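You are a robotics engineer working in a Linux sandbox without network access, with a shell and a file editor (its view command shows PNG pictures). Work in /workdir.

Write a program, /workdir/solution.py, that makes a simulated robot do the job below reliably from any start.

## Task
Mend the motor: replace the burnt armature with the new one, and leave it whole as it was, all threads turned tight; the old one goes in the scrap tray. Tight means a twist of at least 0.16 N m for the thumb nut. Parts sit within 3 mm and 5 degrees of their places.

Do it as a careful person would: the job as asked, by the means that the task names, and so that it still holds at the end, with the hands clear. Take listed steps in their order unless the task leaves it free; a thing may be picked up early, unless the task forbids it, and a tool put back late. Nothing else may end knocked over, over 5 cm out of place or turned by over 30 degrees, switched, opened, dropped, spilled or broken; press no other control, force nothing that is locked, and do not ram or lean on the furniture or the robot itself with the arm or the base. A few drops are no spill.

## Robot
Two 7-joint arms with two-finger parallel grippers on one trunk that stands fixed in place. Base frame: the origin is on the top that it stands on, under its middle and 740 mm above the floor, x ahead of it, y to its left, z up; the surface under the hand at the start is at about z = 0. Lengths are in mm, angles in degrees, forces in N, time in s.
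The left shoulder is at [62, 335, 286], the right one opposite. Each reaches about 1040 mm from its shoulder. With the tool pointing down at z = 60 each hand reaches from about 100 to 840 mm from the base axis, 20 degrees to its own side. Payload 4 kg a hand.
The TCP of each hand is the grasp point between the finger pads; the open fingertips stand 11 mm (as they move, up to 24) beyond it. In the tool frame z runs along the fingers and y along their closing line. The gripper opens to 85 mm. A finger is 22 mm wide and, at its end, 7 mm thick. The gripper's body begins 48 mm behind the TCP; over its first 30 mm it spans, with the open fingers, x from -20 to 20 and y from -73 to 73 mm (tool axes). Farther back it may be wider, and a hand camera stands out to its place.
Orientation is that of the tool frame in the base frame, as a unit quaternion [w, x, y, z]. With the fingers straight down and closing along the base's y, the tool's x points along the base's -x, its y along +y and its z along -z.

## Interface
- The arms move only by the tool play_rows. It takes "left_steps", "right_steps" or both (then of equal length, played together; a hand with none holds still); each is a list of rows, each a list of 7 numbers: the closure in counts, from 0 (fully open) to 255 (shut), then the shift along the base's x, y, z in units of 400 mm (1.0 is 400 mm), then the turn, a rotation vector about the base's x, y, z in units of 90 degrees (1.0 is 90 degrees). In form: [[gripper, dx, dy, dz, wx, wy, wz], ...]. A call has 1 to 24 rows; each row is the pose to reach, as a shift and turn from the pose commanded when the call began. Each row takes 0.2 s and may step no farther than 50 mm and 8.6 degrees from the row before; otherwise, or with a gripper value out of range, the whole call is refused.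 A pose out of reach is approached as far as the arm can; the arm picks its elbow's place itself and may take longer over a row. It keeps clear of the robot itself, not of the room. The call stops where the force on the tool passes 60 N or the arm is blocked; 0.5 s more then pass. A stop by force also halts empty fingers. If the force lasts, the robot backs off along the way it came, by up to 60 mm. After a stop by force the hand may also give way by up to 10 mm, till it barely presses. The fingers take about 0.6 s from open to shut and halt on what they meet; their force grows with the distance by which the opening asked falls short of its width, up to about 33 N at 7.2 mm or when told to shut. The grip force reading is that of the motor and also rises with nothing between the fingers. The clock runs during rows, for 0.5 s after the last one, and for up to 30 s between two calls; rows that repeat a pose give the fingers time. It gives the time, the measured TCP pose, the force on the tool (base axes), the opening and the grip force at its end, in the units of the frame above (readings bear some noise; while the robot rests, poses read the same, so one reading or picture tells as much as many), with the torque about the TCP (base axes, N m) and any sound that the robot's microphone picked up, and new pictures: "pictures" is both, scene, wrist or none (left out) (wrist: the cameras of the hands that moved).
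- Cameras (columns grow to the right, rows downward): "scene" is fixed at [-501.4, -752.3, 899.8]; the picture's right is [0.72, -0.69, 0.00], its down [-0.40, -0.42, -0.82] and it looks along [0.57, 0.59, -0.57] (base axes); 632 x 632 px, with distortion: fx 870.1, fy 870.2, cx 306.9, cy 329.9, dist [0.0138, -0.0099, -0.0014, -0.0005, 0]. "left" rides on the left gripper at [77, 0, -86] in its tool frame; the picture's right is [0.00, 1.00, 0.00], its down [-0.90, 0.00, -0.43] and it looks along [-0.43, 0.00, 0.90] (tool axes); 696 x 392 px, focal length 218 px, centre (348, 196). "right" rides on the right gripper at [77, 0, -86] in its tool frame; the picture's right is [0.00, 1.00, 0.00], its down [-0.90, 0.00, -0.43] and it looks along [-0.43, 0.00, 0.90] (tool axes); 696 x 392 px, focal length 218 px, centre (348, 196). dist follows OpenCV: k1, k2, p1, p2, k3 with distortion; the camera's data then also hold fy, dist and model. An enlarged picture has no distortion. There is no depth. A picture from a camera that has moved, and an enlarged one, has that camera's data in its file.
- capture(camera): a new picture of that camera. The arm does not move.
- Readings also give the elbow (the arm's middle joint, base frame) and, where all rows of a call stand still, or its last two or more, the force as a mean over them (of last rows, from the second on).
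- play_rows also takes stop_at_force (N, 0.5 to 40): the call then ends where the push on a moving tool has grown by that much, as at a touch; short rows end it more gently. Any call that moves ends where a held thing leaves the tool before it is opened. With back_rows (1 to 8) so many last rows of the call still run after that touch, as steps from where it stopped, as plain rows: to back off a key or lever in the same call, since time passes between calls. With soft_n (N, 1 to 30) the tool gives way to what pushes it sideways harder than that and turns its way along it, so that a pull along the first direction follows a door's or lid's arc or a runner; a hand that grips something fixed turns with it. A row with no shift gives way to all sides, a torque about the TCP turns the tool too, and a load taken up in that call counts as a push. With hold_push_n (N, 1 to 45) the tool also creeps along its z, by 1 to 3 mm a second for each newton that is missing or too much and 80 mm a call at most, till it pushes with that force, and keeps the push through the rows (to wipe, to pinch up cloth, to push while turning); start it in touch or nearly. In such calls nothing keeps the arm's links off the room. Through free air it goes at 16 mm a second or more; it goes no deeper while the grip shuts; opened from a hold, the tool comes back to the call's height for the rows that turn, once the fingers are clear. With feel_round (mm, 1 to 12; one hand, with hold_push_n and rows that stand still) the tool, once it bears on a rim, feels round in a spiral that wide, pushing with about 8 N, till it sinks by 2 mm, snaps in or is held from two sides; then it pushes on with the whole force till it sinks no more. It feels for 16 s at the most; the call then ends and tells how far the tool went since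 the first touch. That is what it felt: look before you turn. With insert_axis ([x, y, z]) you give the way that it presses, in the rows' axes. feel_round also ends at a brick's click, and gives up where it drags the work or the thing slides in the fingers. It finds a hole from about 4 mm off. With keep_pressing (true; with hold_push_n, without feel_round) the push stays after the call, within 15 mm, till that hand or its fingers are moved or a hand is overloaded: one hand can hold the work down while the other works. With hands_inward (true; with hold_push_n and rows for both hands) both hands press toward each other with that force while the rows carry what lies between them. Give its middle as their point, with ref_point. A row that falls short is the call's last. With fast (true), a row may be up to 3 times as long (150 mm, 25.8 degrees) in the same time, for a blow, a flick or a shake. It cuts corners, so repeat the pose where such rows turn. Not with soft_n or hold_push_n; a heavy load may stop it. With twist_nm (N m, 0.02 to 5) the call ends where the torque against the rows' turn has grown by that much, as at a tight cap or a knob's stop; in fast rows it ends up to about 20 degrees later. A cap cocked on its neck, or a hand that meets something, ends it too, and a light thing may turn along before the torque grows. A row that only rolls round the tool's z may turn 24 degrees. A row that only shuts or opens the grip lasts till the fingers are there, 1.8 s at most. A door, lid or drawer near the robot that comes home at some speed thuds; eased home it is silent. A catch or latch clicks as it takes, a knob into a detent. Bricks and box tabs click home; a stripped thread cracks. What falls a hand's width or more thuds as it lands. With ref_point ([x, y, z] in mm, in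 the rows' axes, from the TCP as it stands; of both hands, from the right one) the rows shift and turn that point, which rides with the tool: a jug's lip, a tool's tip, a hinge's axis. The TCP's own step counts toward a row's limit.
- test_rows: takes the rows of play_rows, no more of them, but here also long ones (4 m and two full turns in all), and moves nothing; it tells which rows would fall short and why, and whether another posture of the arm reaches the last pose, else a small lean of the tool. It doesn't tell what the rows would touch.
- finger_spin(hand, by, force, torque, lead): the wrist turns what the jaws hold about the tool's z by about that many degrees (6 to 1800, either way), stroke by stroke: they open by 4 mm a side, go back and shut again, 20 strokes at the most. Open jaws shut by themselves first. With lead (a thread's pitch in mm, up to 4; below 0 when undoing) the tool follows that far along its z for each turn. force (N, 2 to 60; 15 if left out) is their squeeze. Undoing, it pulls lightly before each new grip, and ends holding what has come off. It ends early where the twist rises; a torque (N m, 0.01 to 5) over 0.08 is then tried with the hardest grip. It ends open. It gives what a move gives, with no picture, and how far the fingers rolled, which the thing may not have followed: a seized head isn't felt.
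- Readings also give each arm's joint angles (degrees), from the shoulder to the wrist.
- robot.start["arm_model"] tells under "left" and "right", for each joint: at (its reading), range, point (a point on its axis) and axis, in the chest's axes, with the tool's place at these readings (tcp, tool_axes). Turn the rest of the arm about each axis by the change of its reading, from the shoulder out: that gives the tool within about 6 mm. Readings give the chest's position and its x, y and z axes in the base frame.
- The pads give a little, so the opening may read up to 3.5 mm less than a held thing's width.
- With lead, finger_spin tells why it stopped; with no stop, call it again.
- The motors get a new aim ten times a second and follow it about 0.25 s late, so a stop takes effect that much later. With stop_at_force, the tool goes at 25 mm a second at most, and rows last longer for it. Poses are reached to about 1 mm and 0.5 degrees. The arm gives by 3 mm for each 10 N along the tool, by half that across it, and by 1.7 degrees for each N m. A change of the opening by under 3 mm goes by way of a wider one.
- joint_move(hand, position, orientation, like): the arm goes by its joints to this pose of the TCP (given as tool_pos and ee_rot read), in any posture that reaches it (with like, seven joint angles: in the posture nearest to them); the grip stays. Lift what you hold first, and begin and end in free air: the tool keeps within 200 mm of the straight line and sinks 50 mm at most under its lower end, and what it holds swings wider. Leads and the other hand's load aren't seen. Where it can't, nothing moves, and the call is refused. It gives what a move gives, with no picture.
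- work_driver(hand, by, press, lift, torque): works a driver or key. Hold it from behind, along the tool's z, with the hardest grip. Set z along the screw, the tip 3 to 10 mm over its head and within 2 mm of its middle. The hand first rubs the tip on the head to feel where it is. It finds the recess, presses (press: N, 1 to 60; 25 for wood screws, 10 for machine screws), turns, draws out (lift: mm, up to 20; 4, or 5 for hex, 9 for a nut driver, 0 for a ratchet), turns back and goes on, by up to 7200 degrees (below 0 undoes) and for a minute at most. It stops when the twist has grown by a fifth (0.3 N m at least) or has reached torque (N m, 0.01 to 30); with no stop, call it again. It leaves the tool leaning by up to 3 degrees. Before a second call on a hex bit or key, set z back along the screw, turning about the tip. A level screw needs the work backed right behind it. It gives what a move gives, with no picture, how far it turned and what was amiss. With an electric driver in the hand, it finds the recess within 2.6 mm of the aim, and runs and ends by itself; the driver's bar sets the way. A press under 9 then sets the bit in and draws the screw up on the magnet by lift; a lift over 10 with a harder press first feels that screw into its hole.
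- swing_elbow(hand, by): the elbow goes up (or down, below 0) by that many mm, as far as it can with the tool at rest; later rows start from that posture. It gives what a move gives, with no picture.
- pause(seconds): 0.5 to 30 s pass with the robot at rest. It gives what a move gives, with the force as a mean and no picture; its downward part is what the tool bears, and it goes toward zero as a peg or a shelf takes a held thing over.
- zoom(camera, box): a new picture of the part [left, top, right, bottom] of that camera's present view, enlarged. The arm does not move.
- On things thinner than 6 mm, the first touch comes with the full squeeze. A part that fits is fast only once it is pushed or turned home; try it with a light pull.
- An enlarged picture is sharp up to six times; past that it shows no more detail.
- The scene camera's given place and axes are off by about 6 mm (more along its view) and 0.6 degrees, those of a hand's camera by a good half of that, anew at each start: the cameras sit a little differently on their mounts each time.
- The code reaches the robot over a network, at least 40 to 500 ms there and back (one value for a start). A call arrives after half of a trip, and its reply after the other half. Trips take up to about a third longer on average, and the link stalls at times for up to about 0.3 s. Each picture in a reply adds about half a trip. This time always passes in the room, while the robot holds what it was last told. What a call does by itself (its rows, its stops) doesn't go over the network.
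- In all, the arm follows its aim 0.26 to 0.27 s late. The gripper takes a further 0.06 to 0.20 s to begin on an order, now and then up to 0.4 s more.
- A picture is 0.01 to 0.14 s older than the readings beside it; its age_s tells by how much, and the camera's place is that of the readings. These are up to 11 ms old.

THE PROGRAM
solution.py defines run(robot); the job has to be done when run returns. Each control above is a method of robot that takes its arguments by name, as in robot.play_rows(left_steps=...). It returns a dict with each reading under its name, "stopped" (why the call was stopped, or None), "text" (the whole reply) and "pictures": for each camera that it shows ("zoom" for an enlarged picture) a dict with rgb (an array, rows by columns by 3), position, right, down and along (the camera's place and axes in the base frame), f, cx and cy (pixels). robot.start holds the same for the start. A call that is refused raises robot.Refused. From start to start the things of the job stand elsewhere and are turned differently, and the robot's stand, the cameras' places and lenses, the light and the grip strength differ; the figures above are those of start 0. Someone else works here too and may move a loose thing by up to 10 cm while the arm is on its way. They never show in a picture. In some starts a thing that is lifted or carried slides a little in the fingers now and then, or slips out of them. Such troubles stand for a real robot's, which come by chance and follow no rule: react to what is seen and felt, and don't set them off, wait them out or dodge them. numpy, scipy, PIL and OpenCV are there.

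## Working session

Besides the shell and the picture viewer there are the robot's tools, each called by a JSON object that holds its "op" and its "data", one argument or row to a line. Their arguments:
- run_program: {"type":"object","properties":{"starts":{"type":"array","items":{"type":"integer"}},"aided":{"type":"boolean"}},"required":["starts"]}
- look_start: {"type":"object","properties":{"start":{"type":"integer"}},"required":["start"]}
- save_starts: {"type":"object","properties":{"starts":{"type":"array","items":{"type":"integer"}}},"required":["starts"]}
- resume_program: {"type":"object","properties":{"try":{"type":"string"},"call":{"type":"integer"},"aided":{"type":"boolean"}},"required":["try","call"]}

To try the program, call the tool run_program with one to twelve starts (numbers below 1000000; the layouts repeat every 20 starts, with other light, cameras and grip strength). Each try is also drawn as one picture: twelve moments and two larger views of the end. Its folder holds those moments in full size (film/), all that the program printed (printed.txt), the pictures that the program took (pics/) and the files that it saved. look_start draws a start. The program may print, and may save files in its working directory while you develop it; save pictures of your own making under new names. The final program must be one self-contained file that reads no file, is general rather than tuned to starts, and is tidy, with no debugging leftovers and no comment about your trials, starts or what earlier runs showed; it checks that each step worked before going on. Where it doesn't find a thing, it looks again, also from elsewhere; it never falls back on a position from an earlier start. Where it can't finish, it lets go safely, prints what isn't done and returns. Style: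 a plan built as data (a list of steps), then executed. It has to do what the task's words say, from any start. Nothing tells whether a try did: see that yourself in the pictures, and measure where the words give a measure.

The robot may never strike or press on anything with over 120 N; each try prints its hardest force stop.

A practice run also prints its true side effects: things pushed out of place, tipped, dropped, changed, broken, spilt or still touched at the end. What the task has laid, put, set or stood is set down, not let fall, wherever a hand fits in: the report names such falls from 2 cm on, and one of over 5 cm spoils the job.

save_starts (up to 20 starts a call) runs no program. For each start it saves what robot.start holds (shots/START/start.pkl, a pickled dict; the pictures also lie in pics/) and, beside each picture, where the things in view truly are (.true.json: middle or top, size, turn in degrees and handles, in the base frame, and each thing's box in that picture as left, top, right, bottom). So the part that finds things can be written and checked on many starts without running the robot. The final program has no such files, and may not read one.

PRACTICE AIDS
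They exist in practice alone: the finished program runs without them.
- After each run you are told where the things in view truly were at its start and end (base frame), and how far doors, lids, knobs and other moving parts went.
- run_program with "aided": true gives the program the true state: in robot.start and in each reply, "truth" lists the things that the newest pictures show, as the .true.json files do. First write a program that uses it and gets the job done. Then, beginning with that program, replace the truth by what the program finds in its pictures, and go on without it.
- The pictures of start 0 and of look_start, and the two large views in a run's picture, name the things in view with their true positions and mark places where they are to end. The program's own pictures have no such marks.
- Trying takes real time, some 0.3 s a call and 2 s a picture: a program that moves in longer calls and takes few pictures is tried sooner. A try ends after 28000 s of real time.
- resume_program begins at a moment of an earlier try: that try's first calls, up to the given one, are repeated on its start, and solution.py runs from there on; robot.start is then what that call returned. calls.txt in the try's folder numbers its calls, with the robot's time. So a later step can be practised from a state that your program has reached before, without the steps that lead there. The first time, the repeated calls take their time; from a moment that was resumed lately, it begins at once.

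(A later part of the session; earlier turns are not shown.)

```bash
cd /workdir; sed -n 1,430p dev/p3_job.py
```

```text
# ---------------------------------------------------------------------------------------------
# The things of the job
# ---------------------------------------------------------------------------------------------

STUD_OFFSET, STUD_TOP, MOTOR_TOP = 36.0, 143.0, 146.0
HOUSING_TOP = 128.0     # a part whose top is higher rests on or in the motor
BRACKET_SEAT, NUT_SEAT, ARMATURE_SEAT = 122.0, 132.0, 16.0
NUT_LOOSE = 138.5       # the foot of a nut that rests on the start of the thread
THREAD_PITCH = 1.0
TIGHT = 0.25            # well over the 0.16 asked for
TRAY_HALF, TRAY_RIM, TRAY_FLOOR = np.array([85.0, 50.0]), 28.0, 4.0
SHAFT_RADIUS, CORE_RADIUS = 4.0, 17.5
CORE_END, PINCH = 22.0, 97.0    # from an armature's tip: where its core begins, and where the pads hold it
CORE_MIDDLE = 52.0              # where they take a lying one
PAD_END, PAD_MIDDLE = 22.0, 15.0    # how far a closed pad reaches beyond the TCP, and where it bears
PAD_HALF = 11.0
RECOGNISED = 0.55               # the share of a thing's edges that a picture has to show

NUT_EDGES = np.vstack([circle(11.9, 14), circle(3.45, 14, count=20)])
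BOSS_EDGES = np.vstack([circle(10.7, 14), circle(8.45, 14), circle(4.7, 14, count=20)])
PLATE_EDGES = np.vstack([rectangle(96, 26, 10), mirrored(circle(3.4, 10, STUD_OFFSET, count=20), X)])
ARMATURE_EDGES = np.vstack([circle(11.3, 103.7, count=40), circle(3.95, 117, count=20)])
LYING_EDGES = shifted(mirrored(np.vstack(      # round the middle of its core, with x toward the tip
    [segment((-start, radius, 0), (-end, radius, 0), count)
     for start, end, radius, count in ((2, 12, 3.8, 4), (37, 68, 17, 10), (88, 102, 11, 7), (107, 116, 3.8, 4))]
    + [segment((-along, 0.7, radius - 0.2), (-along, 4.5, radius - 0.4), 4)
       for along, radius in ((34.5, 17), (69.5, 17), (103.7, 11))]), Y), (CORE_MIDDLE, 0, CORE_RADIUS))

MOTOR = Shape(np.vstack([mirrored(shifted(NUT_EDGES, (STUD_OFFSET, 0, NUT_SEAT)), X),
                         shifted(BOSS_EDGES, (0, 0, BRACKET_SEAT)),
                         mirrored(segment((-22, 13, NUT_SEAT), (22, 13, NUT_SEAT), 12), Y)]))
TRAY = Shape(np.vstack([mirrored(segment((-70, 49, TRAY_RIM), (70, 49, TRAY_RIM), 28), Y),
                        mirrored(segment((84, -35, TRAY_RIM), (84, 35, TRAY_RIM), 20), X)]),
             mirrored(mirrored(segment((10, 35, 15), (70, 35, 15), 5), X), Y))


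@dataclass(eq=False)
class Kind:
    """A sort of part, in one way of resting."""
    edges: np.ndarray
    spots: np.ndarray       # points on it that show its tint
    period: float           # it looks the same after this turn; 0 if it is round
    height: float
    radius: float
    grip_z: float           # the TCP's height over its foot
    width: float            # between the pads
    entry: float = 0.0      # the height of its foot where it begins to enter its seat
    push: float = 0.0       # what it takes to seat it
    leeway: float = 0.9     # how far to either side of its edges they are looked for
    rolled: "Kind" = None   # if it has fallen: how it rests after a quarter turn that takes its x down
    swerve: float = 0.0     # and by how much its yaw then differs
    ends: dict = field(default_factory=dict)    # other places along its x to grip it by, with their widths

    @property
    def free(self):
        """What there is to measure of its pose."""
        return (X, Y, YAW) if self.period else (X, Y)

    def look(self, arm, pose, reach):
        low, high = self.edges[:, :3].min(axis=0), self.edges[:, :3].max(axis=0)
        return arm.look(placed(pose, (low + high) / 2), (high - low).max() / 2 + reach + 6)

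    def fit(self, views, pose, reach, swing):
        """Its best pose in the views, within reach and swing of the given one, and the share of edges that agree."""
        yaws = pose[YAW] + (np.arange(-swing, swing + 1, 1.5) if self.period else np.zeros(1))
        pose, _ = search(views, Shape(self.edges), pose, (reach, reach), 0.5, yaws)
        return refine(views, self.edges, pose, self.free, (1.3 * self.leeway, self.leeway))

    def fit_askew(self, views, pose):
        """The same for one that is perched on something, higher than the given pose and at any slant."""
        starts = [search(views, Shape(self.edges), pose[:3] + lift * UP, (10, 10), 1.0,
                         pose[YAW] + np.arange(-6, 7, 3))[0] for lift in (0, 10, 20)]
        return max((refine(views, self.edges, start, range(6), (4, 3, 2, 1.3 * self.leeway, self.leeway))
                    for start in starts), key=lambda fit: fit[1])

    def measure(self, view, pose, reach):
        """Its pose in the view, if it is about as given; else None."""
        pose, agree = self.fit([view], pose, reach, 9)
        return pose if agree > RECOGNISED else None


NUT = Kind(NUT_EDGES, circle(8, 14, count=8), period=0, height=14, radius=12, grip_z=28, width=23.6,
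           entry=STUD_TOP, push=4)
NUT_ON_RIM = Kind(np.vstack([mirrored(hoop(11.7, 4.8, 12), X), hoop(7.3, 8.8, 12),
                             mirrored(segment((-3.5, 11.7, 12), (3.5, 11.7, 12), 5), Y)]),
                  segment((0, -6, 22), (0, 6, 22), 4), period=360, height=24, radius=14, grip_z=28, width=23.6,
                  leeway=1.2, rolled=NUT)
NUT_FLIPPED = Kind(np.vstack([circle(11.9, 10, count=24), circle(7.2, 14), circle(3.6, 14, count=12)]),
                   circle(9, 10, count=8), period=0, height=14, radius=12, grip_z=26, width=23.6, rolled=NUT_ON_RIM)

BRACKET = Kind(np.vstack([PLATE_EDGES, BOSS_EDGES]), mirrored(segment((15, 0, 10), (28, 0, 10), 4), X), period=180,
               height=14, radius=50, grip_z=25, width=26, entry=STUD_TOP, push=6, ends={-36: 26, 36: 26})
BRACKET_ON_END = Kind(rectangle(10, 26, 96, 2), segment((0, -9, 96), (0, 9, 96), 4), period=180, height=96, radius=14,
                      grip_z=100, width=26, rolled=BRACKET)
BRACKET_FLIPPED = Kind(np.vstack([shifted(PLATE_EDGES, (0, 0, 4)), circle(4.7, 14, count=20)]), BRACKET.spots,
                       period=180, height=14, radius=50, grip_z=27, width=26, rolled=BRACKET_ON_END,
                       ends=BRACKET.ends)
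BRACKET_ON_SIDE = Kind(np.vstack([shifted(rectangle(96, 10, 26), (0, -2, 0)), segment((-6, 7, 22), (6, 7, 22), 10)]),
                       segment((-40, -2, 26), (40, -2, 26), 8), period=360, height=26, radius=50, grip_z=28, width=12,
                       rolled=BRACKET_ON_END, swerve=-90, ends={-36: 10, 36: 10})

ARMATURE = Kind(ARMATURE_EDGES, np.vstack([circle(8, 103.7, count=8), circle(13, 78, count=8)]), period=0,
                height=118, radius=18, grip_z=112, width=22.7, entry=95, push=10)
LYING = Kind(LYING_EDGES, np.vstack([segment((-49, 0, 29), (-22, 0, 29), 6), segment((21, 0, 31), (28, 0, 31), 2)]),
             period=360, height=35, radius=60, grip_z=30.5, width=34.5, leeway=1.8, rolled=ARMATURE,
             ends={CORE_MIDDLE - PINCH: ARMATURE.width, CORE_MIDDLE - 2: 2 * SHAFT_RADIUS})


@dataclass(eq=False)
class Part:
    name: str
    kinds: tuple                # the ways in which it may rest, the proper one first
    tint: Callable
    kind: Kind = None
    home: np.ndarray = None     # its pose in the whole motor
    pose: np.ndarray = None     # where it was last seen or put
    lost: bool = False
    holder: Arm = None
    in_hand: float = 0.0        # its yaw from the holder's heading
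    below: float = 0.0          # its foot under the holder's TCP
    along: float = 0.0          # where along its x it is gripped
    barred: list = field(default_factory=list)      # (along, heading) of grips at which the hand met something

    def __post_init__(self):
        self.kind = self.kinds[0]

    @property
    def on_bench(self):
        return not self.holder and not self.lost and self.pose is not None and self.top[Z] < HOUSING_TOP

    @property
    def top(self):
        return self.pose[:3] + self.kind.height * UP

    @property
    def carry_z(self):
        return MOTOR_TOP + 16 + self.kind.grip_z

    @property
    def width(self):
        return self.kind.ends.get(self.along, self.kind.width)

    @property
    def askew(self):
        return bool(self.pose[PITCH:].any())

    @property
    def handle(self):
        """Where the TCP is while it is gripped."""
        return placed(self.pose, [self.along, 0, self.kind.grip_z - PAD_MIDDLE]) + PAD_MIDDLE * UP

    def recognise(self, views, kind, near):
        """Whether the views show this part about as guessed. If so, notes how and where it rests."""
        kinds = self.kinds if near[Z] + kind.height < HOUSING_TOP else [kind]
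        fits = [(*kind.fit(views, near, 12, kind.period / 2), kind) for kind in kinds]
        perched = [(*kind.fit_askew(views, pose), kind) for pose, _, kind in fits[:2]]
        fits += [(pose, agree - 0.15, kind) for pose, agree, kind in perched
                 if (placed(pose, kind.edges[:, :3]) - kind.edges[:, :3])[:, Z].max() > near[Z] + 5]
        pose, agree, kind = max(fits, key=lambda fit: fit[1])
        tint = np.nan_to_num([self.tint(view, placed(pose, kind.spots[:, :3])[None], 1.5) for view in views])
        if min(agree, tint.mean()) < RECOGNISED:
            return False
        self.kind, self.pose, self.lost, self.barred = kind, pose, False, []
        return True


def pinch_point(tip, heading, tilt):
    """Where an armature is pinched while it lies over by tilt, away from heading, having stood upright on tip.

    It rocks first on the rim of its shaft, then on the rim of its core.
    """
    sin, cos = np.sin(np.radians(tilt)), np.cos(np.radians(tilt))
    rims = [(PINCH, SHAFT_RADIUS, SHAFT_RADIUS),
            (PINCH - CORE_END, CORE_RADIUS, SHAFT_RADIUS + np.hypot(CORE_END, CORE_RADIUS - SHAFT_RADIUS))]
    height, back = max((along * cos + radius * sin, pivot + along * sin - radius * cos)
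                       for along, radius, pivot in rims)
    return tip - back * level(heading) + height * UP


def tipping_point(tip, heading, lean, tilt):
    """The TCP for that, with the tool leaning toward heading."""
    return pinch_point(tip, heading, tilt) - tool_turn(heading, lean).apply([0, 0, ARMATURE.grip_z - PINCH])


# ---------------------------------------------------------------------------------------------
# Room for the hand
# ---------------------------------------------------------------------------------------------

BENCH_MIDDLE, BENCH_REACH, CELL = np.array([290.0, 0.0, 0.0]), (260.0, 420.0), 5.0


def column(point, radius, top):
    """Points on the outside of an upright cylinder."""
    return np.vstack([circle(radius, z, point[X], point[Y], count=12)[:, :3] for z in np.arange(top, 0, -15)])


def crowding(obstacles, point, turn, kind, along=0.0):
    """How much the obstacle points crowd the hand, open round a part, in this pose; 0 if they are all well clear."""
    local = turn.inv().apply(obstacles[np.linalg.norm(obstacles - point, axis=1) < 330] - point)
    pad = kind.ends.get(along, kind.width) / 2 + 8
    boxes = [(-kind.radius, kind.radius, pad + 10, 24), (-20, 20, pad + 20, 6), (-20, 20, pad + 34, -8),
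             (-40, 40, 73, -40), (0, 100, 35, -62)]     # in the tool's axes: x from and to, y either way, z up to
    distance = np.min([np.linalg.norm(np.maximum(0, [np.maximum(back - local[:, X], local[:, X] - front),
                                                     np.abs(local[:, Y]) - half, local[:, Z] - end]), axis=0)
                       for back, front, half, end in boxes], axis=0)
    return float((np.maximum(0, 1 - distance / 20) ** 3).sum())


class Bench:
    """What stands where, as last seen."""

    def __init__(self):
        self.cells = grid(BENCH_MIDDLE, BENCH_REACH, CELL, 0.0)
        self.heights = np.zeros(self.cells.shape[:2])
        self.motor = self.tray = None
        self.nuts = [Part(name, (NUT, NUT_FLIPPED, NUT_ON_RIM), golden) for name in ("first nut", "second nut")]
        self.bracket = Part("end bracket", (BRACKET, BRACKET_FLIPPED, BRACKET_ON_SIDE, BRACKET_ON_END), steely)
        self.burnt = Part("burnt armature", (ARMATURE, LYING), dull)
        self.new = Part("new armature", (ARMATURE, LYING), golden)
        self.parts = [*self.nuts, self.bracket, self.burnt, self.new]

    def set_motor(self, pose):
        self.motor = pose
        seats = [(self.nuts[0], -STUD_OFFSET, NUT_SEAT), (self.nuts[1], STUD_OFFSET, NUT_SEAT),
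                 (self.bracket, 0, BRACKET_SEAT), (self.burnt, 0, ARMATURE_SEAT), (self.new, 0, ARMATURE_SEAT)]
        for part, along, z in seats:
            part.home = pose_at(placed(pose, [along, 0, z]), pose[YAW])
            if part is not self.new:
                part.pose = part.home

    def held_by(self, arm):
        return next((part for part in self.parts if part.holder is arm), None)

    def loose(self, but=None):
        return [part for part in self.parts if part.on_bench and part is not but]

    def within(self, point, radius):
        return np.linalg.norm(self.cells[..., :2] - point[:2], axis=2) < radius

    def in_tray(self, points, margin=0.0):
        local = (points[..., :3] - self.tray[:3]) @ turned(self.tray[YAW]).as_matrix()
        return (np.abs(local[..., :2]) < TRAY_HALF + margin).all(axis=-1)

    def resting(self, pose):
        """The pose, set level on the mat or on the floor of the tray."""
        return pose_at(at_height(pose, TRAY_FLOOR * self.in_tray(pose)), pose[YAW])

    def carve(self, views):
        """Heights from several views: nothing stands where any of them sees through to the mat."""
        self.heights[:] = 0
        standing = np.ones(self.heights.shape, bool)
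        for z in range(0, 260, 20):
            standing &= ~np.any([view.shows_mat(self.cells + z * UP) for view in views], axis=0)
            self.heights += 20 * standing
        self.heights[self.within(self.motor, 62)] = 40
        self.heights[self.in_tray(self.cells, 8)] = 1

    def obstacles(self, target):
        """Points on everything that the hand must miss when it goes for the target part."""
        heights = np.where(self.within(target.pose, target.kind.radius + 14), 0, self.heights)[::2, ::2]
        points = [self.cells[::2, ::2][heights >= z] + z * UP for z in range(20, 261, 20)]
        points += [column((0, 0), 55, 400), column(self.motor, 30, 96), placed(self.tray, TRAY.edges[:, :3])]
        points += [column(nut.home, 10, STUD_TOP) for nut in self.nuts]
        points += [column(part.pose, CORE_RADIUS, part.top[Z]) if part.kind is ARMATURE
                   else placed(part.pose, part.kind.edges[::4, :3]) for part in self.loose(target)]
        return np.vstack(points)

    def free_spot(self, arm, part):
        """Bare mat near the motor, with room for the part and the hand. The best is kept for the bracket."""
        taken, tall = self.heights > 0, (self.heights > 90) | self.within(self.motor, 45)
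        for other in self.loose():
            taken |= self.within(other.pose, other.kind.radius)
            if other.kind is ARMATURE:
                tall |= self.within(other.pose, 25)
        if part.kind is NUT and not self.bracket.on_bench:
            taken |= self.within(self.free_spot(arm, self.bracket), BRACKET.radius)
        room = np.minimum(distance_transform_edt(~taken) * CELL - part.kind.radius,
                          (distance_transform_edt(~tall) * CELL - 45) / 2)
        merit = np.minimum(room, 30) - 0.04 * np.linalg.norm(self.cells - self.motor[:3], axis=2)
        reach = np.linalg.norm(self.cells[..., :2] - arm.shoulder[:2], axis=2)
        central = (self.cells[..., X] >= 175) & (self.cells[..., X] <= 360) & (np.abs(self.cells[..., Y]) <= 310)
        merit[(reach < 290) | (reach > (480 if part.kind.rolled else 600)) | ~central] = -np.inf
        return self.cells[np.unravel_index(merit.argmax(), merit.shape)]


# ---------------------------------------------------------------------------------------------
# The job
# ---------------------------------------------------------------------------------------------

STROKE = 120.0          # a stroke on a nut runs from this far on one side of the wrist's middle to the other
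STROKE_LEAD = 2 * STROKE / 360 * THREAD_PITCH
NUT_OPENING = NUT.width + 11
LIGHT_GRIP = ARMATURE.width - 3.5       # lets an armature swivel between the pads
HOVER = MOTOR_TOP + 44                  # a TCP height at which empty fingers clear the motor
LOOKOUT = 300.0                         # one at which they clear everything
OUTLOOKS = [((310, -250), (253, -50), (253, 150)), ((230, 190), (320, 30), (330, -140), (340, -330)),
            ((200, -100), (170, 40), (150, 200))]
SIDEWAYS = np.arange(-105, 106, 15)     # the rolls of the wrist that are tried for setting a part down
TIPPING = (50.0, -40.0)                 # the leans of a hand before and after it gives a part a quarter turn
ATTEMPTS = 8


class Job:
    def __init__(self, robot):
        self.link = Link(robot)
        self.right, self.left = Arm(self.link, "right"), Arm(self.link, "left")
        self.bench = Bench()

    def use(self, arm):
        """Clears the other arm away."""
        (self.left if arm is self.right else self.right).park()
        return arm

    # Finding things

    def outlooks(self):
        """Sets of pictures of the whole bench, each from other places than the one before."""
        arm = self.use(self.right)
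        if not self.bench.held_by(arm):
            arm.park()
        for places in OUTLOOKS:
            views = []
            for place in places:
                arm.travel(at_height(place, 340), 0.0)
                views.append(arm.look(at_height(place, 0), 225))
            yield views

    def find_motor(self):
        for views in self.outlooks():
            pose, score = search_heights(views, MOTOR, BENCH_MIDDLE, BENCH_REACH, 2.0, np.arange(0, 180, 4))
            if score > 0.45:
                self.bench.set_motor(pose_at(at_height(pose, 0), pose[YAW]))
                return
        raise Setback("the motor is not to be seen")

    def gauge(self, arm):
        """Measures the motor, and with it how this arm's camera sits."""
        motor, views = self.bench.motor, []
        self.use(arm).rise(LOOKOUT)
        for roll, z, back in ((-125, 310, 100), (-90, 185, 0), (-35, 210, 60), (30, 185, 0), (100, 300, 90)):
            heading = arm.azimuth(motor) + roll
            arm.travel(at_height(motor[:3] - back * level(heading), z), heading)
            views.append(arm.look(at_height(motor, MOTOR_TOP - 6), 56))
        mount, pose, agree = fit_mount(views, MOTOR, motor)
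        if agree < 0.7:
            raise Setback("the pictures of the motor don't agree")
        arm.mount = mount
        self.bench.set_motor(pose)

    def surveys(self):
        """The sets of pictures that show the tray; with each, the tray and what else stands about are mapped."""
        for views in self.outlooks():
            tray, score = search(views, TRAY, BENCH_MIDDLE, BENCH_REACH, 2.0, np.arange(0, 180, 2))
            if score > 0.4:
                self.bench.tray = tray
                self.bench.carve(views)
                yield views

    def survey(self):
        if next(self.surveys(), None) is None:
            raise Setback("the tray is not to be seen")

    def guesses(self, part):
        """How and where a part may rest: as it last did, or as the pictures of the bench suggest."""
        last_yaw = 0.0
        if part.pose is not None:
            last_yaw = part.pose[YAW]
            yield part.kind, self.bench.resting(part.pose) if part.top[Z] < HOUSING_TOP else part.pose
        for views in self.surveys():
            found = []
            for kind in part.kinds:
                avoid = [other.pose for other in self.bench.loose(part)]
                yaws = last_yaw + np.arange(-kind.period / 2, kind.period / 2 + 1, 3)
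                for _ in range(2):
                    pose, score = search(views, Shape(kind.edges, kind.spots, part.tint), BENCH_MIDDLE, BENCH_REACH,
                                         1.5, yaws, avoid)
                    avoid.append(pose)
                    found.append((score, kind, pose))
            for score, kind, pose in sorted(found, key=lambda guess: -guess[0]):
                if score > 0.15:
                    yield kind, self.bench.resting(pose)

    def find(self, part):
        """Tries one guess after another with two looks from above."""
        arm = self.use(self.right)
        for kind, pose in self.guesses(part):
            arm.rise(LOOKOUT, 40)
            arm.opening, out, views = FULL_GAP, apart(pose, arm.shoulder), []
            for heading in arm.azimuth(pose) + np.array([-30, 30]):
                arm.travel(at_height(pose[:3] + (np.clip(out, 290, 520) - out) * level(heading), LOOKOUT), heading)
                views.append(kind.look(arm, pose, 12))
            if part.recognise(views, kind, pose):
                return
        raise Setback(f"the {part.name} is not to be seen")

    def sight(self, arm, part, reach):
        """Measures a part that has to be within reach of where it is thought to be."""
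        pose = part.pose if part.askew else part.kind.measure(part.kind.look(arm, part.pose, reach), part.pose, reach)
        if pose is None:
            part.lost = True
            raise Setback(f"the {part.name} is not where it was")
        part.pose = pose

    def sight_in_hand(self, part):
        """The pose of a held part, which may have slid down between the pads."""
        arm, kind = part.holder, part.kind
        gripped = pose_at(arm.pos - part.below * UP, arm.heading + part.in_hand)
        view = kind.look(arm, gripped, 10)
        pose, _ = search([view], Shape(kind.edges), gripped, (16, 16), 0.5, [gripped[YAW]])
        slid, _ = refine([view], kind.edges, pose, (*kind.free, Z), (2.0, 1.2, 0.9))
        pose = kind.measure(view, slid if slid[Z] < gripped[Z] - 2 else pose, 4)
        if pose is None:
            raise Setback(f"the {part.name} does not sit in the fingers as it should")
        part.below = arm.pos[Z] - pose[Z]
        return pose

    def check_seat(self, arm, part):
        """Looks whether a part sits where it was put."""
        put = part.pose
        self.sight(arm, part, 5)
        if apart(part.pose, put) > 2.5:
            raise Setback(f"the {part.name} does not sit as it should")

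    def check_tray(self, arm):
        tray = self.bench.tray
        _, score = search([arm.look(tray[:3], 110)], TRAY, tray, (6, 6), 1.5, tray[YAW] + np.arange(-4, 5, 2))
        if score < 0.25:
            arm.rise(self.bench.burnt.carry_z)
```

```bash
cd /workdir; sed -n 430,850p dev/p3_job.py
```

```text
            arm.rise(self.bench.burnt.carry_z)
            self.survey()
            raise Setback("the tray is not where it was")

    # Taking and putting

    def grips(self, arm, part, foot, headings, leans=(0.0,), along=0.0):
        """(cost, heading) for each heading at which the arm can work on a part there; room for the hand is cheap."""
        obstacles, point = self.bench.obstacles(part), foot[:3] + part.kind.grip_z * UP
        return [(sum(crowding(obstacles, point, tool_turn(heading, lean), part.kind, along) for lean in leans)
                 + abs(arm.roll(point, heading)) / 400, heading) for heading in headings
                if all(arm.reaches(at_height(point, z), heading, lean) for z in (point[Z], HOVER) for lean in leans)
                and arm.reaches(at_height(point, part.carry_z), heading)]

    def roomy_heading(self, arm, part, foot, headings, leans=(0.0,)):
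        choices = self.grips(arm, part, foot, headings, leans)
        if not choices:
            raise Setback(f"the place for the {part.name} is out of reach")
        return min(choices)[1]

    def best_grip(self, part, leans):
        """The cost, heading, arm and place along the part of the best grip on it.

        What is in the motor is gripped across the studs; what lies against something may be taken by an end.
        """
        headings = part.pose[YAW] + np.arange(0, 360, 15 if part.on_bench and not part.kind.period else 180)
        ends = part.kind.ends if part.on_bench and leans != TIPPING else {}
        choices = [(np.inf, None, None, 0.0)]
        for arm, along in product((self.right, self.left), (0.0, *ends)):
            for cost, heading in self.grips(arm, part, placed(part.pose, [along, 0, 0]), headings, leans, along):
                cost += 4 * bool(along) + sum(20 for place, way in part.barred
                                              if place == along and abs(wrap(heading - way, 180)) < 40)
                if part.kind is BRACKET:
                    cost += 2 * (abs(arm.roll(part.home, heading + part.home[YAW] - part.pose[YAW])) > ROLL_RANGE)
                if arm is self.left:
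                    cost += 1000 if part is self.bench.burnt else 1
                choices.append((cost, heading, arm, along))
        return min(choices, key=lambda choice: choice[0])

    def approach(self, part, leans=(0.0,)):
        """Brings the better placed hand over a part, square to it. Returns its arm."""
        _, heading, arm, part.along = self.best_grip(part, leans)
        if not arm:
            raise Setback(f"the {part.name} is out of reach")
        self.use(arm).rise(HOVER)
        arm.opening = part.width + 16
        arm.travel(at_height(part.handle, HOVER), heading)
        self.sight(arm, part, 12)
        twist = wrap(part.pose[YAW] - arm.heading, 180) if part.kind.period else 0.0
        arm.go(at_height(part.handle, HOVER), turn=turned(twist) * arm.aim_turn)
        return arm

    def descend(self, arm, part, z):
        if arm.feel(z, 6.0, 4.0):
            part.barred.append((part.along, arm.heading))
            raise Setback(f"the hand met something at the {part.name}")

    def shut_on(self, arm, part):
        arm.grip(0)
        if abs(arm.gap - part.width) > 3:
            part.lost = True
            raise Setback(f"the fingers closed to {arm.gap:.0f} mm on the {part.name}")

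    def reach_round(self, part):
        """Brings open fingers down round a part, looking as they go. Returns their arm."""
        arm = self.approach(part)
        self.descend(arm, part, part.top[Z] + 32)
        arm.align(part.handle, 1.5)
        self.sight(arm, part, 4)
        self.descend(arm, part, part.handle[Z])
        if not part.along:
            self.sight(arm, part, 4)
        arm.align(part.handle)
        arm.grip(part.width + 4)
        return arm

    def take(self, part):
        """Grips a part where it rests, and lifts it. Returns the arm that holds it."""
        if part.kind is NUT:
            self.unscrew(part)
        if not part.holder:
            arm = self.reach_round(part)
            self.shut_on(arm, part)
            if part.on_bench and (part.along or part.askew):
                self.pull_clear(arm, part)
                raise Setback(f"the {part.name} had to be pulled clear first")
            if not self.lift(arm, part, 15.0):
                raise Setback(f"the {part.name} sticks in the motor")
        return part.holder

    def pull_clear(self, arm, part):
        """Draws a gripped part along the bench, the way that keeps it farthest from other things."""
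        obstacles, outline = KDTree(self.bench.obstacles(part)), placed(part.pose, part.kind.edges[:, :3])
        shift = max((45 * level(way) for way in range(0, 360, 15)),
                    key=lambda by: sum(np.log(1 + obstacles.query(outline + share * by)[0].min())
                                       for share in np.linspace(0.1, 1, 7)))
        part.lost = True
        arm.line(arm.aim + shift + 2 * UP, 4, stop_at_force=10.0)
        arm.feel(part.kind.grip_z, 3.0)
        self.let_go(arm, part, pose_at(part.pose[:3] + arm.pos - part.handle, part.pose[YAW]))

    def lift(self, arm, part, pull):
        """Lifts the part that the fingers have shut on, unless the motor holds it with more than pull."""
        start, in_motor = arm.aim, not part.on_bench
        part.holder, part.in_hand, part.below = arm, wrap(part.pose[YAW] - arm.heading), arm.pos[Z] - part.pose[Z]
        if in_motor and arm.feel(part.kind.entry + part.below + 6, pull, pull / 4):
            part.holder = None
            arm.go(start, 2)
            return False
        arm.rise(part.carry_z)
        self.check_hold(part)
        return True

    def check_hold(self, part):
        if part.holder.gap < part.kind.width - 5:
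            raise Setback(f"the {part.name} has slipped out of the fingers")

    def carry(self, part, point, heading, lean=0.0):
        part.holder.travel(point, heading, lean)
        self.check_hold(part)

    def let_go(self, arm, part, pose):
        arm.grip(part.width + 12)
        part.holder, part.pose, part.barred = None, pose, []

    def set_down(self, part, spot):
        """Lowers a part from over the spot till it rests there, and lets go."""
        arm = part.holder
        arm.go(spot + (part.below + 20) * UP)
        self.check_hold(part)
        if not arm.feel(spot[Z] + part.below - 8, 3.0) or arm.pos[Z] > spot[Z] + part.below + 16:
            raise Setback(f"the {part.name} did not come to rest")
        self.let_go(arm, part, pose_at(at_height(arm.pos, spot[Z]), arm.heading + part.in_hand))
        arm.rise(HOVER)

    def lay_aside(self, part):
        """Sets a part down on bare mat; one that has fallen over, where there is room to set it right."""
        if part.on_bench:
            return
        arm = self.take(part)
        leans, stand_off = (TIPPING, 90) if part.kind.rolled else ((0.0,), 50)
        for _ in range(5):
            spot = self.bench.free_spot(arm, part)
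            heading = self.roomy_heading(arm, part, spot, arm.azimuth(spot) + SIDEWAYS, leans)
            self.carry(part, at_height(spot - stand_off * level(heading), part.carry_z), heading)
            if arm.look(spot, 100).shows_mat(grid(spot, (30, 30), 3, 0)).mean() > 0.95:
                self.carry(part, at_height(spot, part.carry_z), heading)
                return self.set_down(part, spot)
            self.bench.heights[self.bench.within(spot, 45)] = 120
        raise Setback("no bare place was found")

    def roll_over(self, part):
        """Takes a fallen part with the hand leaning one way, and sets it down with the hand leaning the other."""
        if part.askew or self.best_grip(part, TIPPING)[0] > 2:
            self.take(part)
            self.lay_aside(part)
        arm, kind = self.approach(part, TIPPING), part.kind
        backward = abs(wrap(part.pose[YAW] - arm.heading)) > 90
        before, after = (tool_turn(arm.heading, lean) for lean in (TIPPING[::-1] if backward else TIPPING))
        foot, beyond = pose_at(part.pose, arm.heading + 180 * backward + kind.swerve), [0, 0, 13]
        point = foot[:3] + kind.height / 2 * UP - before.apply(beyond)
        lowest = before.apply([[-PAD_HALF, 0, PAD_END], [PAD_HALF, 0, PAD_END]])[:, Z].min()
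        arm.go(at_height(point, HOVER), turn=before)
        self.descend(arm, part, max(point[Z], foot[Z] - lowest + 2.5))
        part.lost = True
        self.shut_on(arm, part)
        arm.rise(110)
        arm.go(at_height(foot[:3] - after.apply(beyond), 110), turn=after)
        if not arm.feel(foot[Z] + 15, 3.0, 2.5):
            raise Setback(f"the {part.name} did not come to rest")
        self.let_go(arm, part, foot)
        arm.go(arm.aim - after.apply([0, 0, 40]), 10)
        arm.go(at_height(foot, HOVER), turn=tool_turn(arm.heading))
        part.kind = kind.rolled
        self.find(part)
        if part.kind is not kind.rolled:
            raise Setback(f"the {part.name} did not stay as it was put")

    def seat(self, part):
        """Puts a part into its place in the motor; a nut comes to rest on the start of its thread."""
        if part.holder:
            self.lay_aside(part)
        while part.kind.rolled:
            self.roll_over(part)
        arm, kind = self.take(part), part.kind
        goal = pose_at(at_height(part.home, NUT_LOOSE if kind is NUT else part.home[Z]), part.home[YAW])
        heading = arm.azimuth(goal) if kind is NUT else goal[YAW] - (part.in_hand if kind.period else 0)
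        if abs(arm.roll(goal, heading)) > (ROLL_RANGE if kind.period else 90):
            heading += 180
        part.pose = goal
        self.carry(part, at_height(goal, part.carry_z), heading)
        held = self.sight_in_hand(part)
        twist = turned(wrap(goal[YAW] - held[YAW], kind.period) if kind.period else 0)
        point = goal[:3] - twist.apply(held[:3] - arm.pos)
        arm.go(at_height(point, arm.aim[Z]), turn=twist * arm.aim_turn)
        arm.align(point, 1.5)
        if not arm.feel(kind.entry + part.below + 4, 4.0, 4.0):
            arm.align(point)
            arm.feel(point[Z] - 5, kind.push, 1.5 if kind is NUT else 3.0)
        if arm.pos[Z] > point[Z] + 2.5:
            arm.play([(arm.opening, arm.aim, arm.aim_turn)] * 2, hold_push_n=8.0, feel_round=4.0)
        self.check_hold(part)
        if arm.pos[Z] > point[Z] + 2.5:
            raise Setback(f"the {part.name} did not go down to its seat")
        self.let_go(arm, part, goal)
        arm.rise(HOVER, 10)
        self.check_seat(arm, part)

    # The nuts

    def come_to_nut(self, nut, roll):
        """Brings the open fingers round a nut that is on its stud."""
        arm = self.use(self.right)
        arm.rise(HOVER)
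        arm.opening = NUT_OPENING
        arm.travel(at_height(nut.home, HOVER), arm.azimuth(nut.home) + roll)
        self.sight(arm, nut, 5)
        arm.align(nut.home[:3], 1.5)
        self.descend(arm, nut, nut.pose[Z] + NUT.grip_z)
        arm.align(nut.home[:3])
        return arm

    def regrip(self, arm, nut, roll):
        """Opens the fingers, turns the wrist to roll and grips the nut anew."""
        rows = [(NUT_OPENING, arm.aim, arm.aim_turn), *arm.rolling(NUT_OPENING, roll)]
        if arm.play([*rows, (0, *rows[-1][1:])]) or abs(arm.gap - NUT.width) > 3:
            raise Setback(f"the fingers did not get hold of the {nut.name}")

    def unscrew(self, nut):
        """Turns a nut off its thread, and lifts it off the stud."""
        if nut.holder or nut.on_bench:
            return
        arm = self.come_to_nut(nut, -STROKE)
        for _ in range(15):
            self.regrip(arm, nut, -STROKE)
            rise = min(STROKE_LEAD, NUT_LOOSE - nut.pose[Z])
            if arm.play(arm.rolling(0, STROKE, rise)):
                raise Setback(f"the {nut.name} would not turn")
            nut.pose = pose_at(at_height(nut.home, nut.pose[Z] + rise))
            if nut.pose[Z] > NUT_LOOSE - 1 and self.lift(arm, nut, 6.0):
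                return
        raise Setback(f"the {nut.name} did not come off")

    def run_down(self, nut):
        """Turns a nut down its stud till it bears on the bracket."""
        arm = self.come_to_nut(nut, STROKE)
        for _ in range(14):
            self.regrip(arm, nut, STROKE)
            sink = min(STROKE_LEAD, nut.pose[Z] - NUT_SEAT)
            if arm.play(arm.rolling(0, -STROKE, -sink), twist_nm=0.15):
                nut.pose = nut.home
                return arm
            nut.pose = pose_at(at_height(nut.home, nut.pose[Z] - sink))
        raise Setback(f"the {nut.name} did not run down")

    def tighten(self, nut):
        """Runs a nut down and turns it on in small steps, reading the twist after each."""
        if nut.holder or nut.on_bench:
            self.seat(nut)
        arm = self.run_down(nut)
        arm.grip(NUT_OPENING)
        arm.align(nut.home[:3], 0.8)
        self.regrip(arm, nut, 60)
        twists = [0.0]
        while np.mean(twists[-2:]) < TIGHT and (len(twists) < 12 or np.mean(twists[-6:]) < 0.19):
            if arm.roll(arm.aim, arm.heading) < -STROKE:
                raise Setback(f"the {nut.name} did not get tight")
            arm.play([(0, arm.aim, turned(-4) * arm.aim_turn)])
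            twists.append(arm.read("torque")[Z])
        arm.grip(NUT_OPENING)
        arm.rise(HOVER)
        self.check_seat(arm, nut)

    # The burnt armature

    def way_into_tray(self, arm, lean):
        """Which way the burnt armature is to point when it lies, and where its tip is to stand."""
        bench, choices = self.bench, []
        obstacles = bench.obstacles(bench.burnt)
        for swing in (0, 180, -12, 12, 168, 192):
            for aside in (0, -8, 8):
                heading = bench.tray[YAW] + swing
                tip = placed(bench.tray, [0, aside, TRAY_FLOOR]) + 62 * level(heading)
                points = [tipping_point(tip, heading, lean, tilt) for tilt in (lean, 55, 88)]
                if all(arm.reaches(point, heading, lean)
                       for point in (*points, at_height(points[0], bench.burnt.carry_z))):
                    cost = sum(crowding(obstacles, point, tool_turn(heading, lean), ARMATURE) for point in points)
                    cost += abs(aside) / 20 + abs(wrap(swing, 180)) / 25 + abs(arm.roll(points[0], heading)) / 200
                    choices.append((cost, heading, tip))
        if not choices:
            raise Setback("the tray is out of reach")
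        return min(choices, key=lambda choice: choice[0])[1:]

    def lay_in_tray(self, part):
        """Stands an armature's tip on the floor of the tray, and lets it lie over in a light grip."""
        arm, lean = self.take(part), 22.0
        heading, tip = self.way_into_tray(arm, lean)
        start = tipping_point(tip, heading, lean, lean)
        self.carry(part, at_height(start, part.carry_z), heading, lean)
        for lift in (55, 18):
            self.check_tray(arm)
            arm.go(start + lift * UP)
        self.check_hold(part)
        self.check_tray(arm)
        if not arm.feel(start[Z] - 10, 2.5, 2.0):
            raise Setback("the floor of the tray was not felt")
        slid = max(arm.pos[Z] - start[Z] - 1, 0)
        arm.grip(LIGHT_GRIP)
        arm.play([(arm.opening, tipping_point(tip, heading, lean, tilt) + slid * UP, arm.aim_turn)
                  for tilt in np.linspace(lean, 86, 24)], stop_at_force=8.0)
        self.let_go(arm, part, pose_at(placed(pose_at(pinch_point(tip, heading, 90), heading),
                                              [PINCH - CORE_MIDDLE, 0, -CORE_RADIUS]), heading))
        part.kind = LYING
        arm.withdraw(50)

    def lift_into_tray(self, part):
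        """Takes an armature that has fallen over to the tray as it lies."""
        arm, tray = self.take(part), self.bench.tray
        heading = self.roomy_heading(arm, part, tray, tray[YAW] + np.array([0, 180]))
        self.carry(part, at_height(tray, part.carry_z), heading)
        self.check_tray(arm)
        self.set_down(part, at_height(tray, TRAY_FLOOR))

    def scrap(self, part):
        """Lays an armature in the tray, and looks whether it lies there."""
        def lies_in_tray():
            outline = placed(part.pose, LYING.edges[:, :3])
            return part.on_bench and part.kind is LYING and self.bench.in_tray(outline).all()

        if not lies_in_tray():
            (self.lift_into_tray if part.kind is LYING else self.lay_in_tray)(part)
            self.find(part)
        if not lies_in_tray():
            raise Setback(f"the {part.name} does not lie in the tray")

    # The whole

    def back_off(self):
        """Fingers that carry nothing open, and the hands rise clear."""
        for arm in (self.right, self.left):
            part = self.bench.held_by(arm)
            if part and arm.gap < part.kind.width - 5:
                part.holder, part.lost = None, True
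            if part and part.holder:
                arm.rise(part.carry_z, 10)
                continue
            if arm.opening < NUT_OPENING:
                arm.grip(max(arm.gap + 11, NUT_OPENING))
            arm.rise(HOVER, 10)

    def recover(self):
        self.back_off()
        for part in self.bench.parts:
            if part.lost:
                self.find(part)

    def clear(self):
        """Sets down what is still held, and takes the hands away."""
        self.back_off()
        for part in self.bench.parts:
            if part.holder:
                self.lay_aside(part)
        for arm in (self.right, self.left):
            arm.park()

    def plan(self):
        bench = self.bench
        first, second = bench.nuts
        return [
            ("find the motor", self.find_motor),
            ("gauge the left camera", self.gauge, self.left),
            ("gauge the right camera", self.gauge, self.right),
            ("find the new armature", self.find, bench.new),
            ("unscrew the first nut", self.unscrew, first),
            ("lay the first nut aside", self.lay_aside, first),
            ("unscrew the second nut", self.unscrew, second),
            ("lay the second nut aside", self.lay_aside, second),
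            ("lay the end bracket aside", self.lay_aside, bench.bracket),
            ("look at the new armature again", self.find, bench.new),
            ("look over the bench", self.survey),
            ("put the burnt armature in the tray", self.scrap, bench.burnt),
            ("put the new armature in", self.seat, bench.new),
            ("put the end bracket on", self.seat, bench.bracket),
            ("set the first nut on its stud", self.seat, first),
            ("tighten the first nut", self.tighten, first),
            ("set the second nut on its stud", self.seat, second),
            ("tighten the second nut", self.tighten, second),
            ("take the hands away", self.clear),
        ]


def carry_out(robot, name, action, mend):
    """Tries a step till it works, mending in between. Tells whether it did."""
    for attempt in range(ATTEMPTS):
        try:
            if attempt:
                mend()
            action()
            return True
        except (Setback, robot.Refused) as trouble:
            print(f"{name}: {trouble}")
    return False


def run(robot):
    job = Job(robot)
    plan = job.plan()
    for number, (name, step, *arguments) in enumerate(plan):
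        if not carry_out(robot, name, partial(step, *arguments), job.recover):
            carry_out(robot, "let go safely", job.clear, job.back_off)
            print("Not done:", "; ".join(entry[0] for entry in plan[number:]))
            return
    print("The motor is mended.")
```

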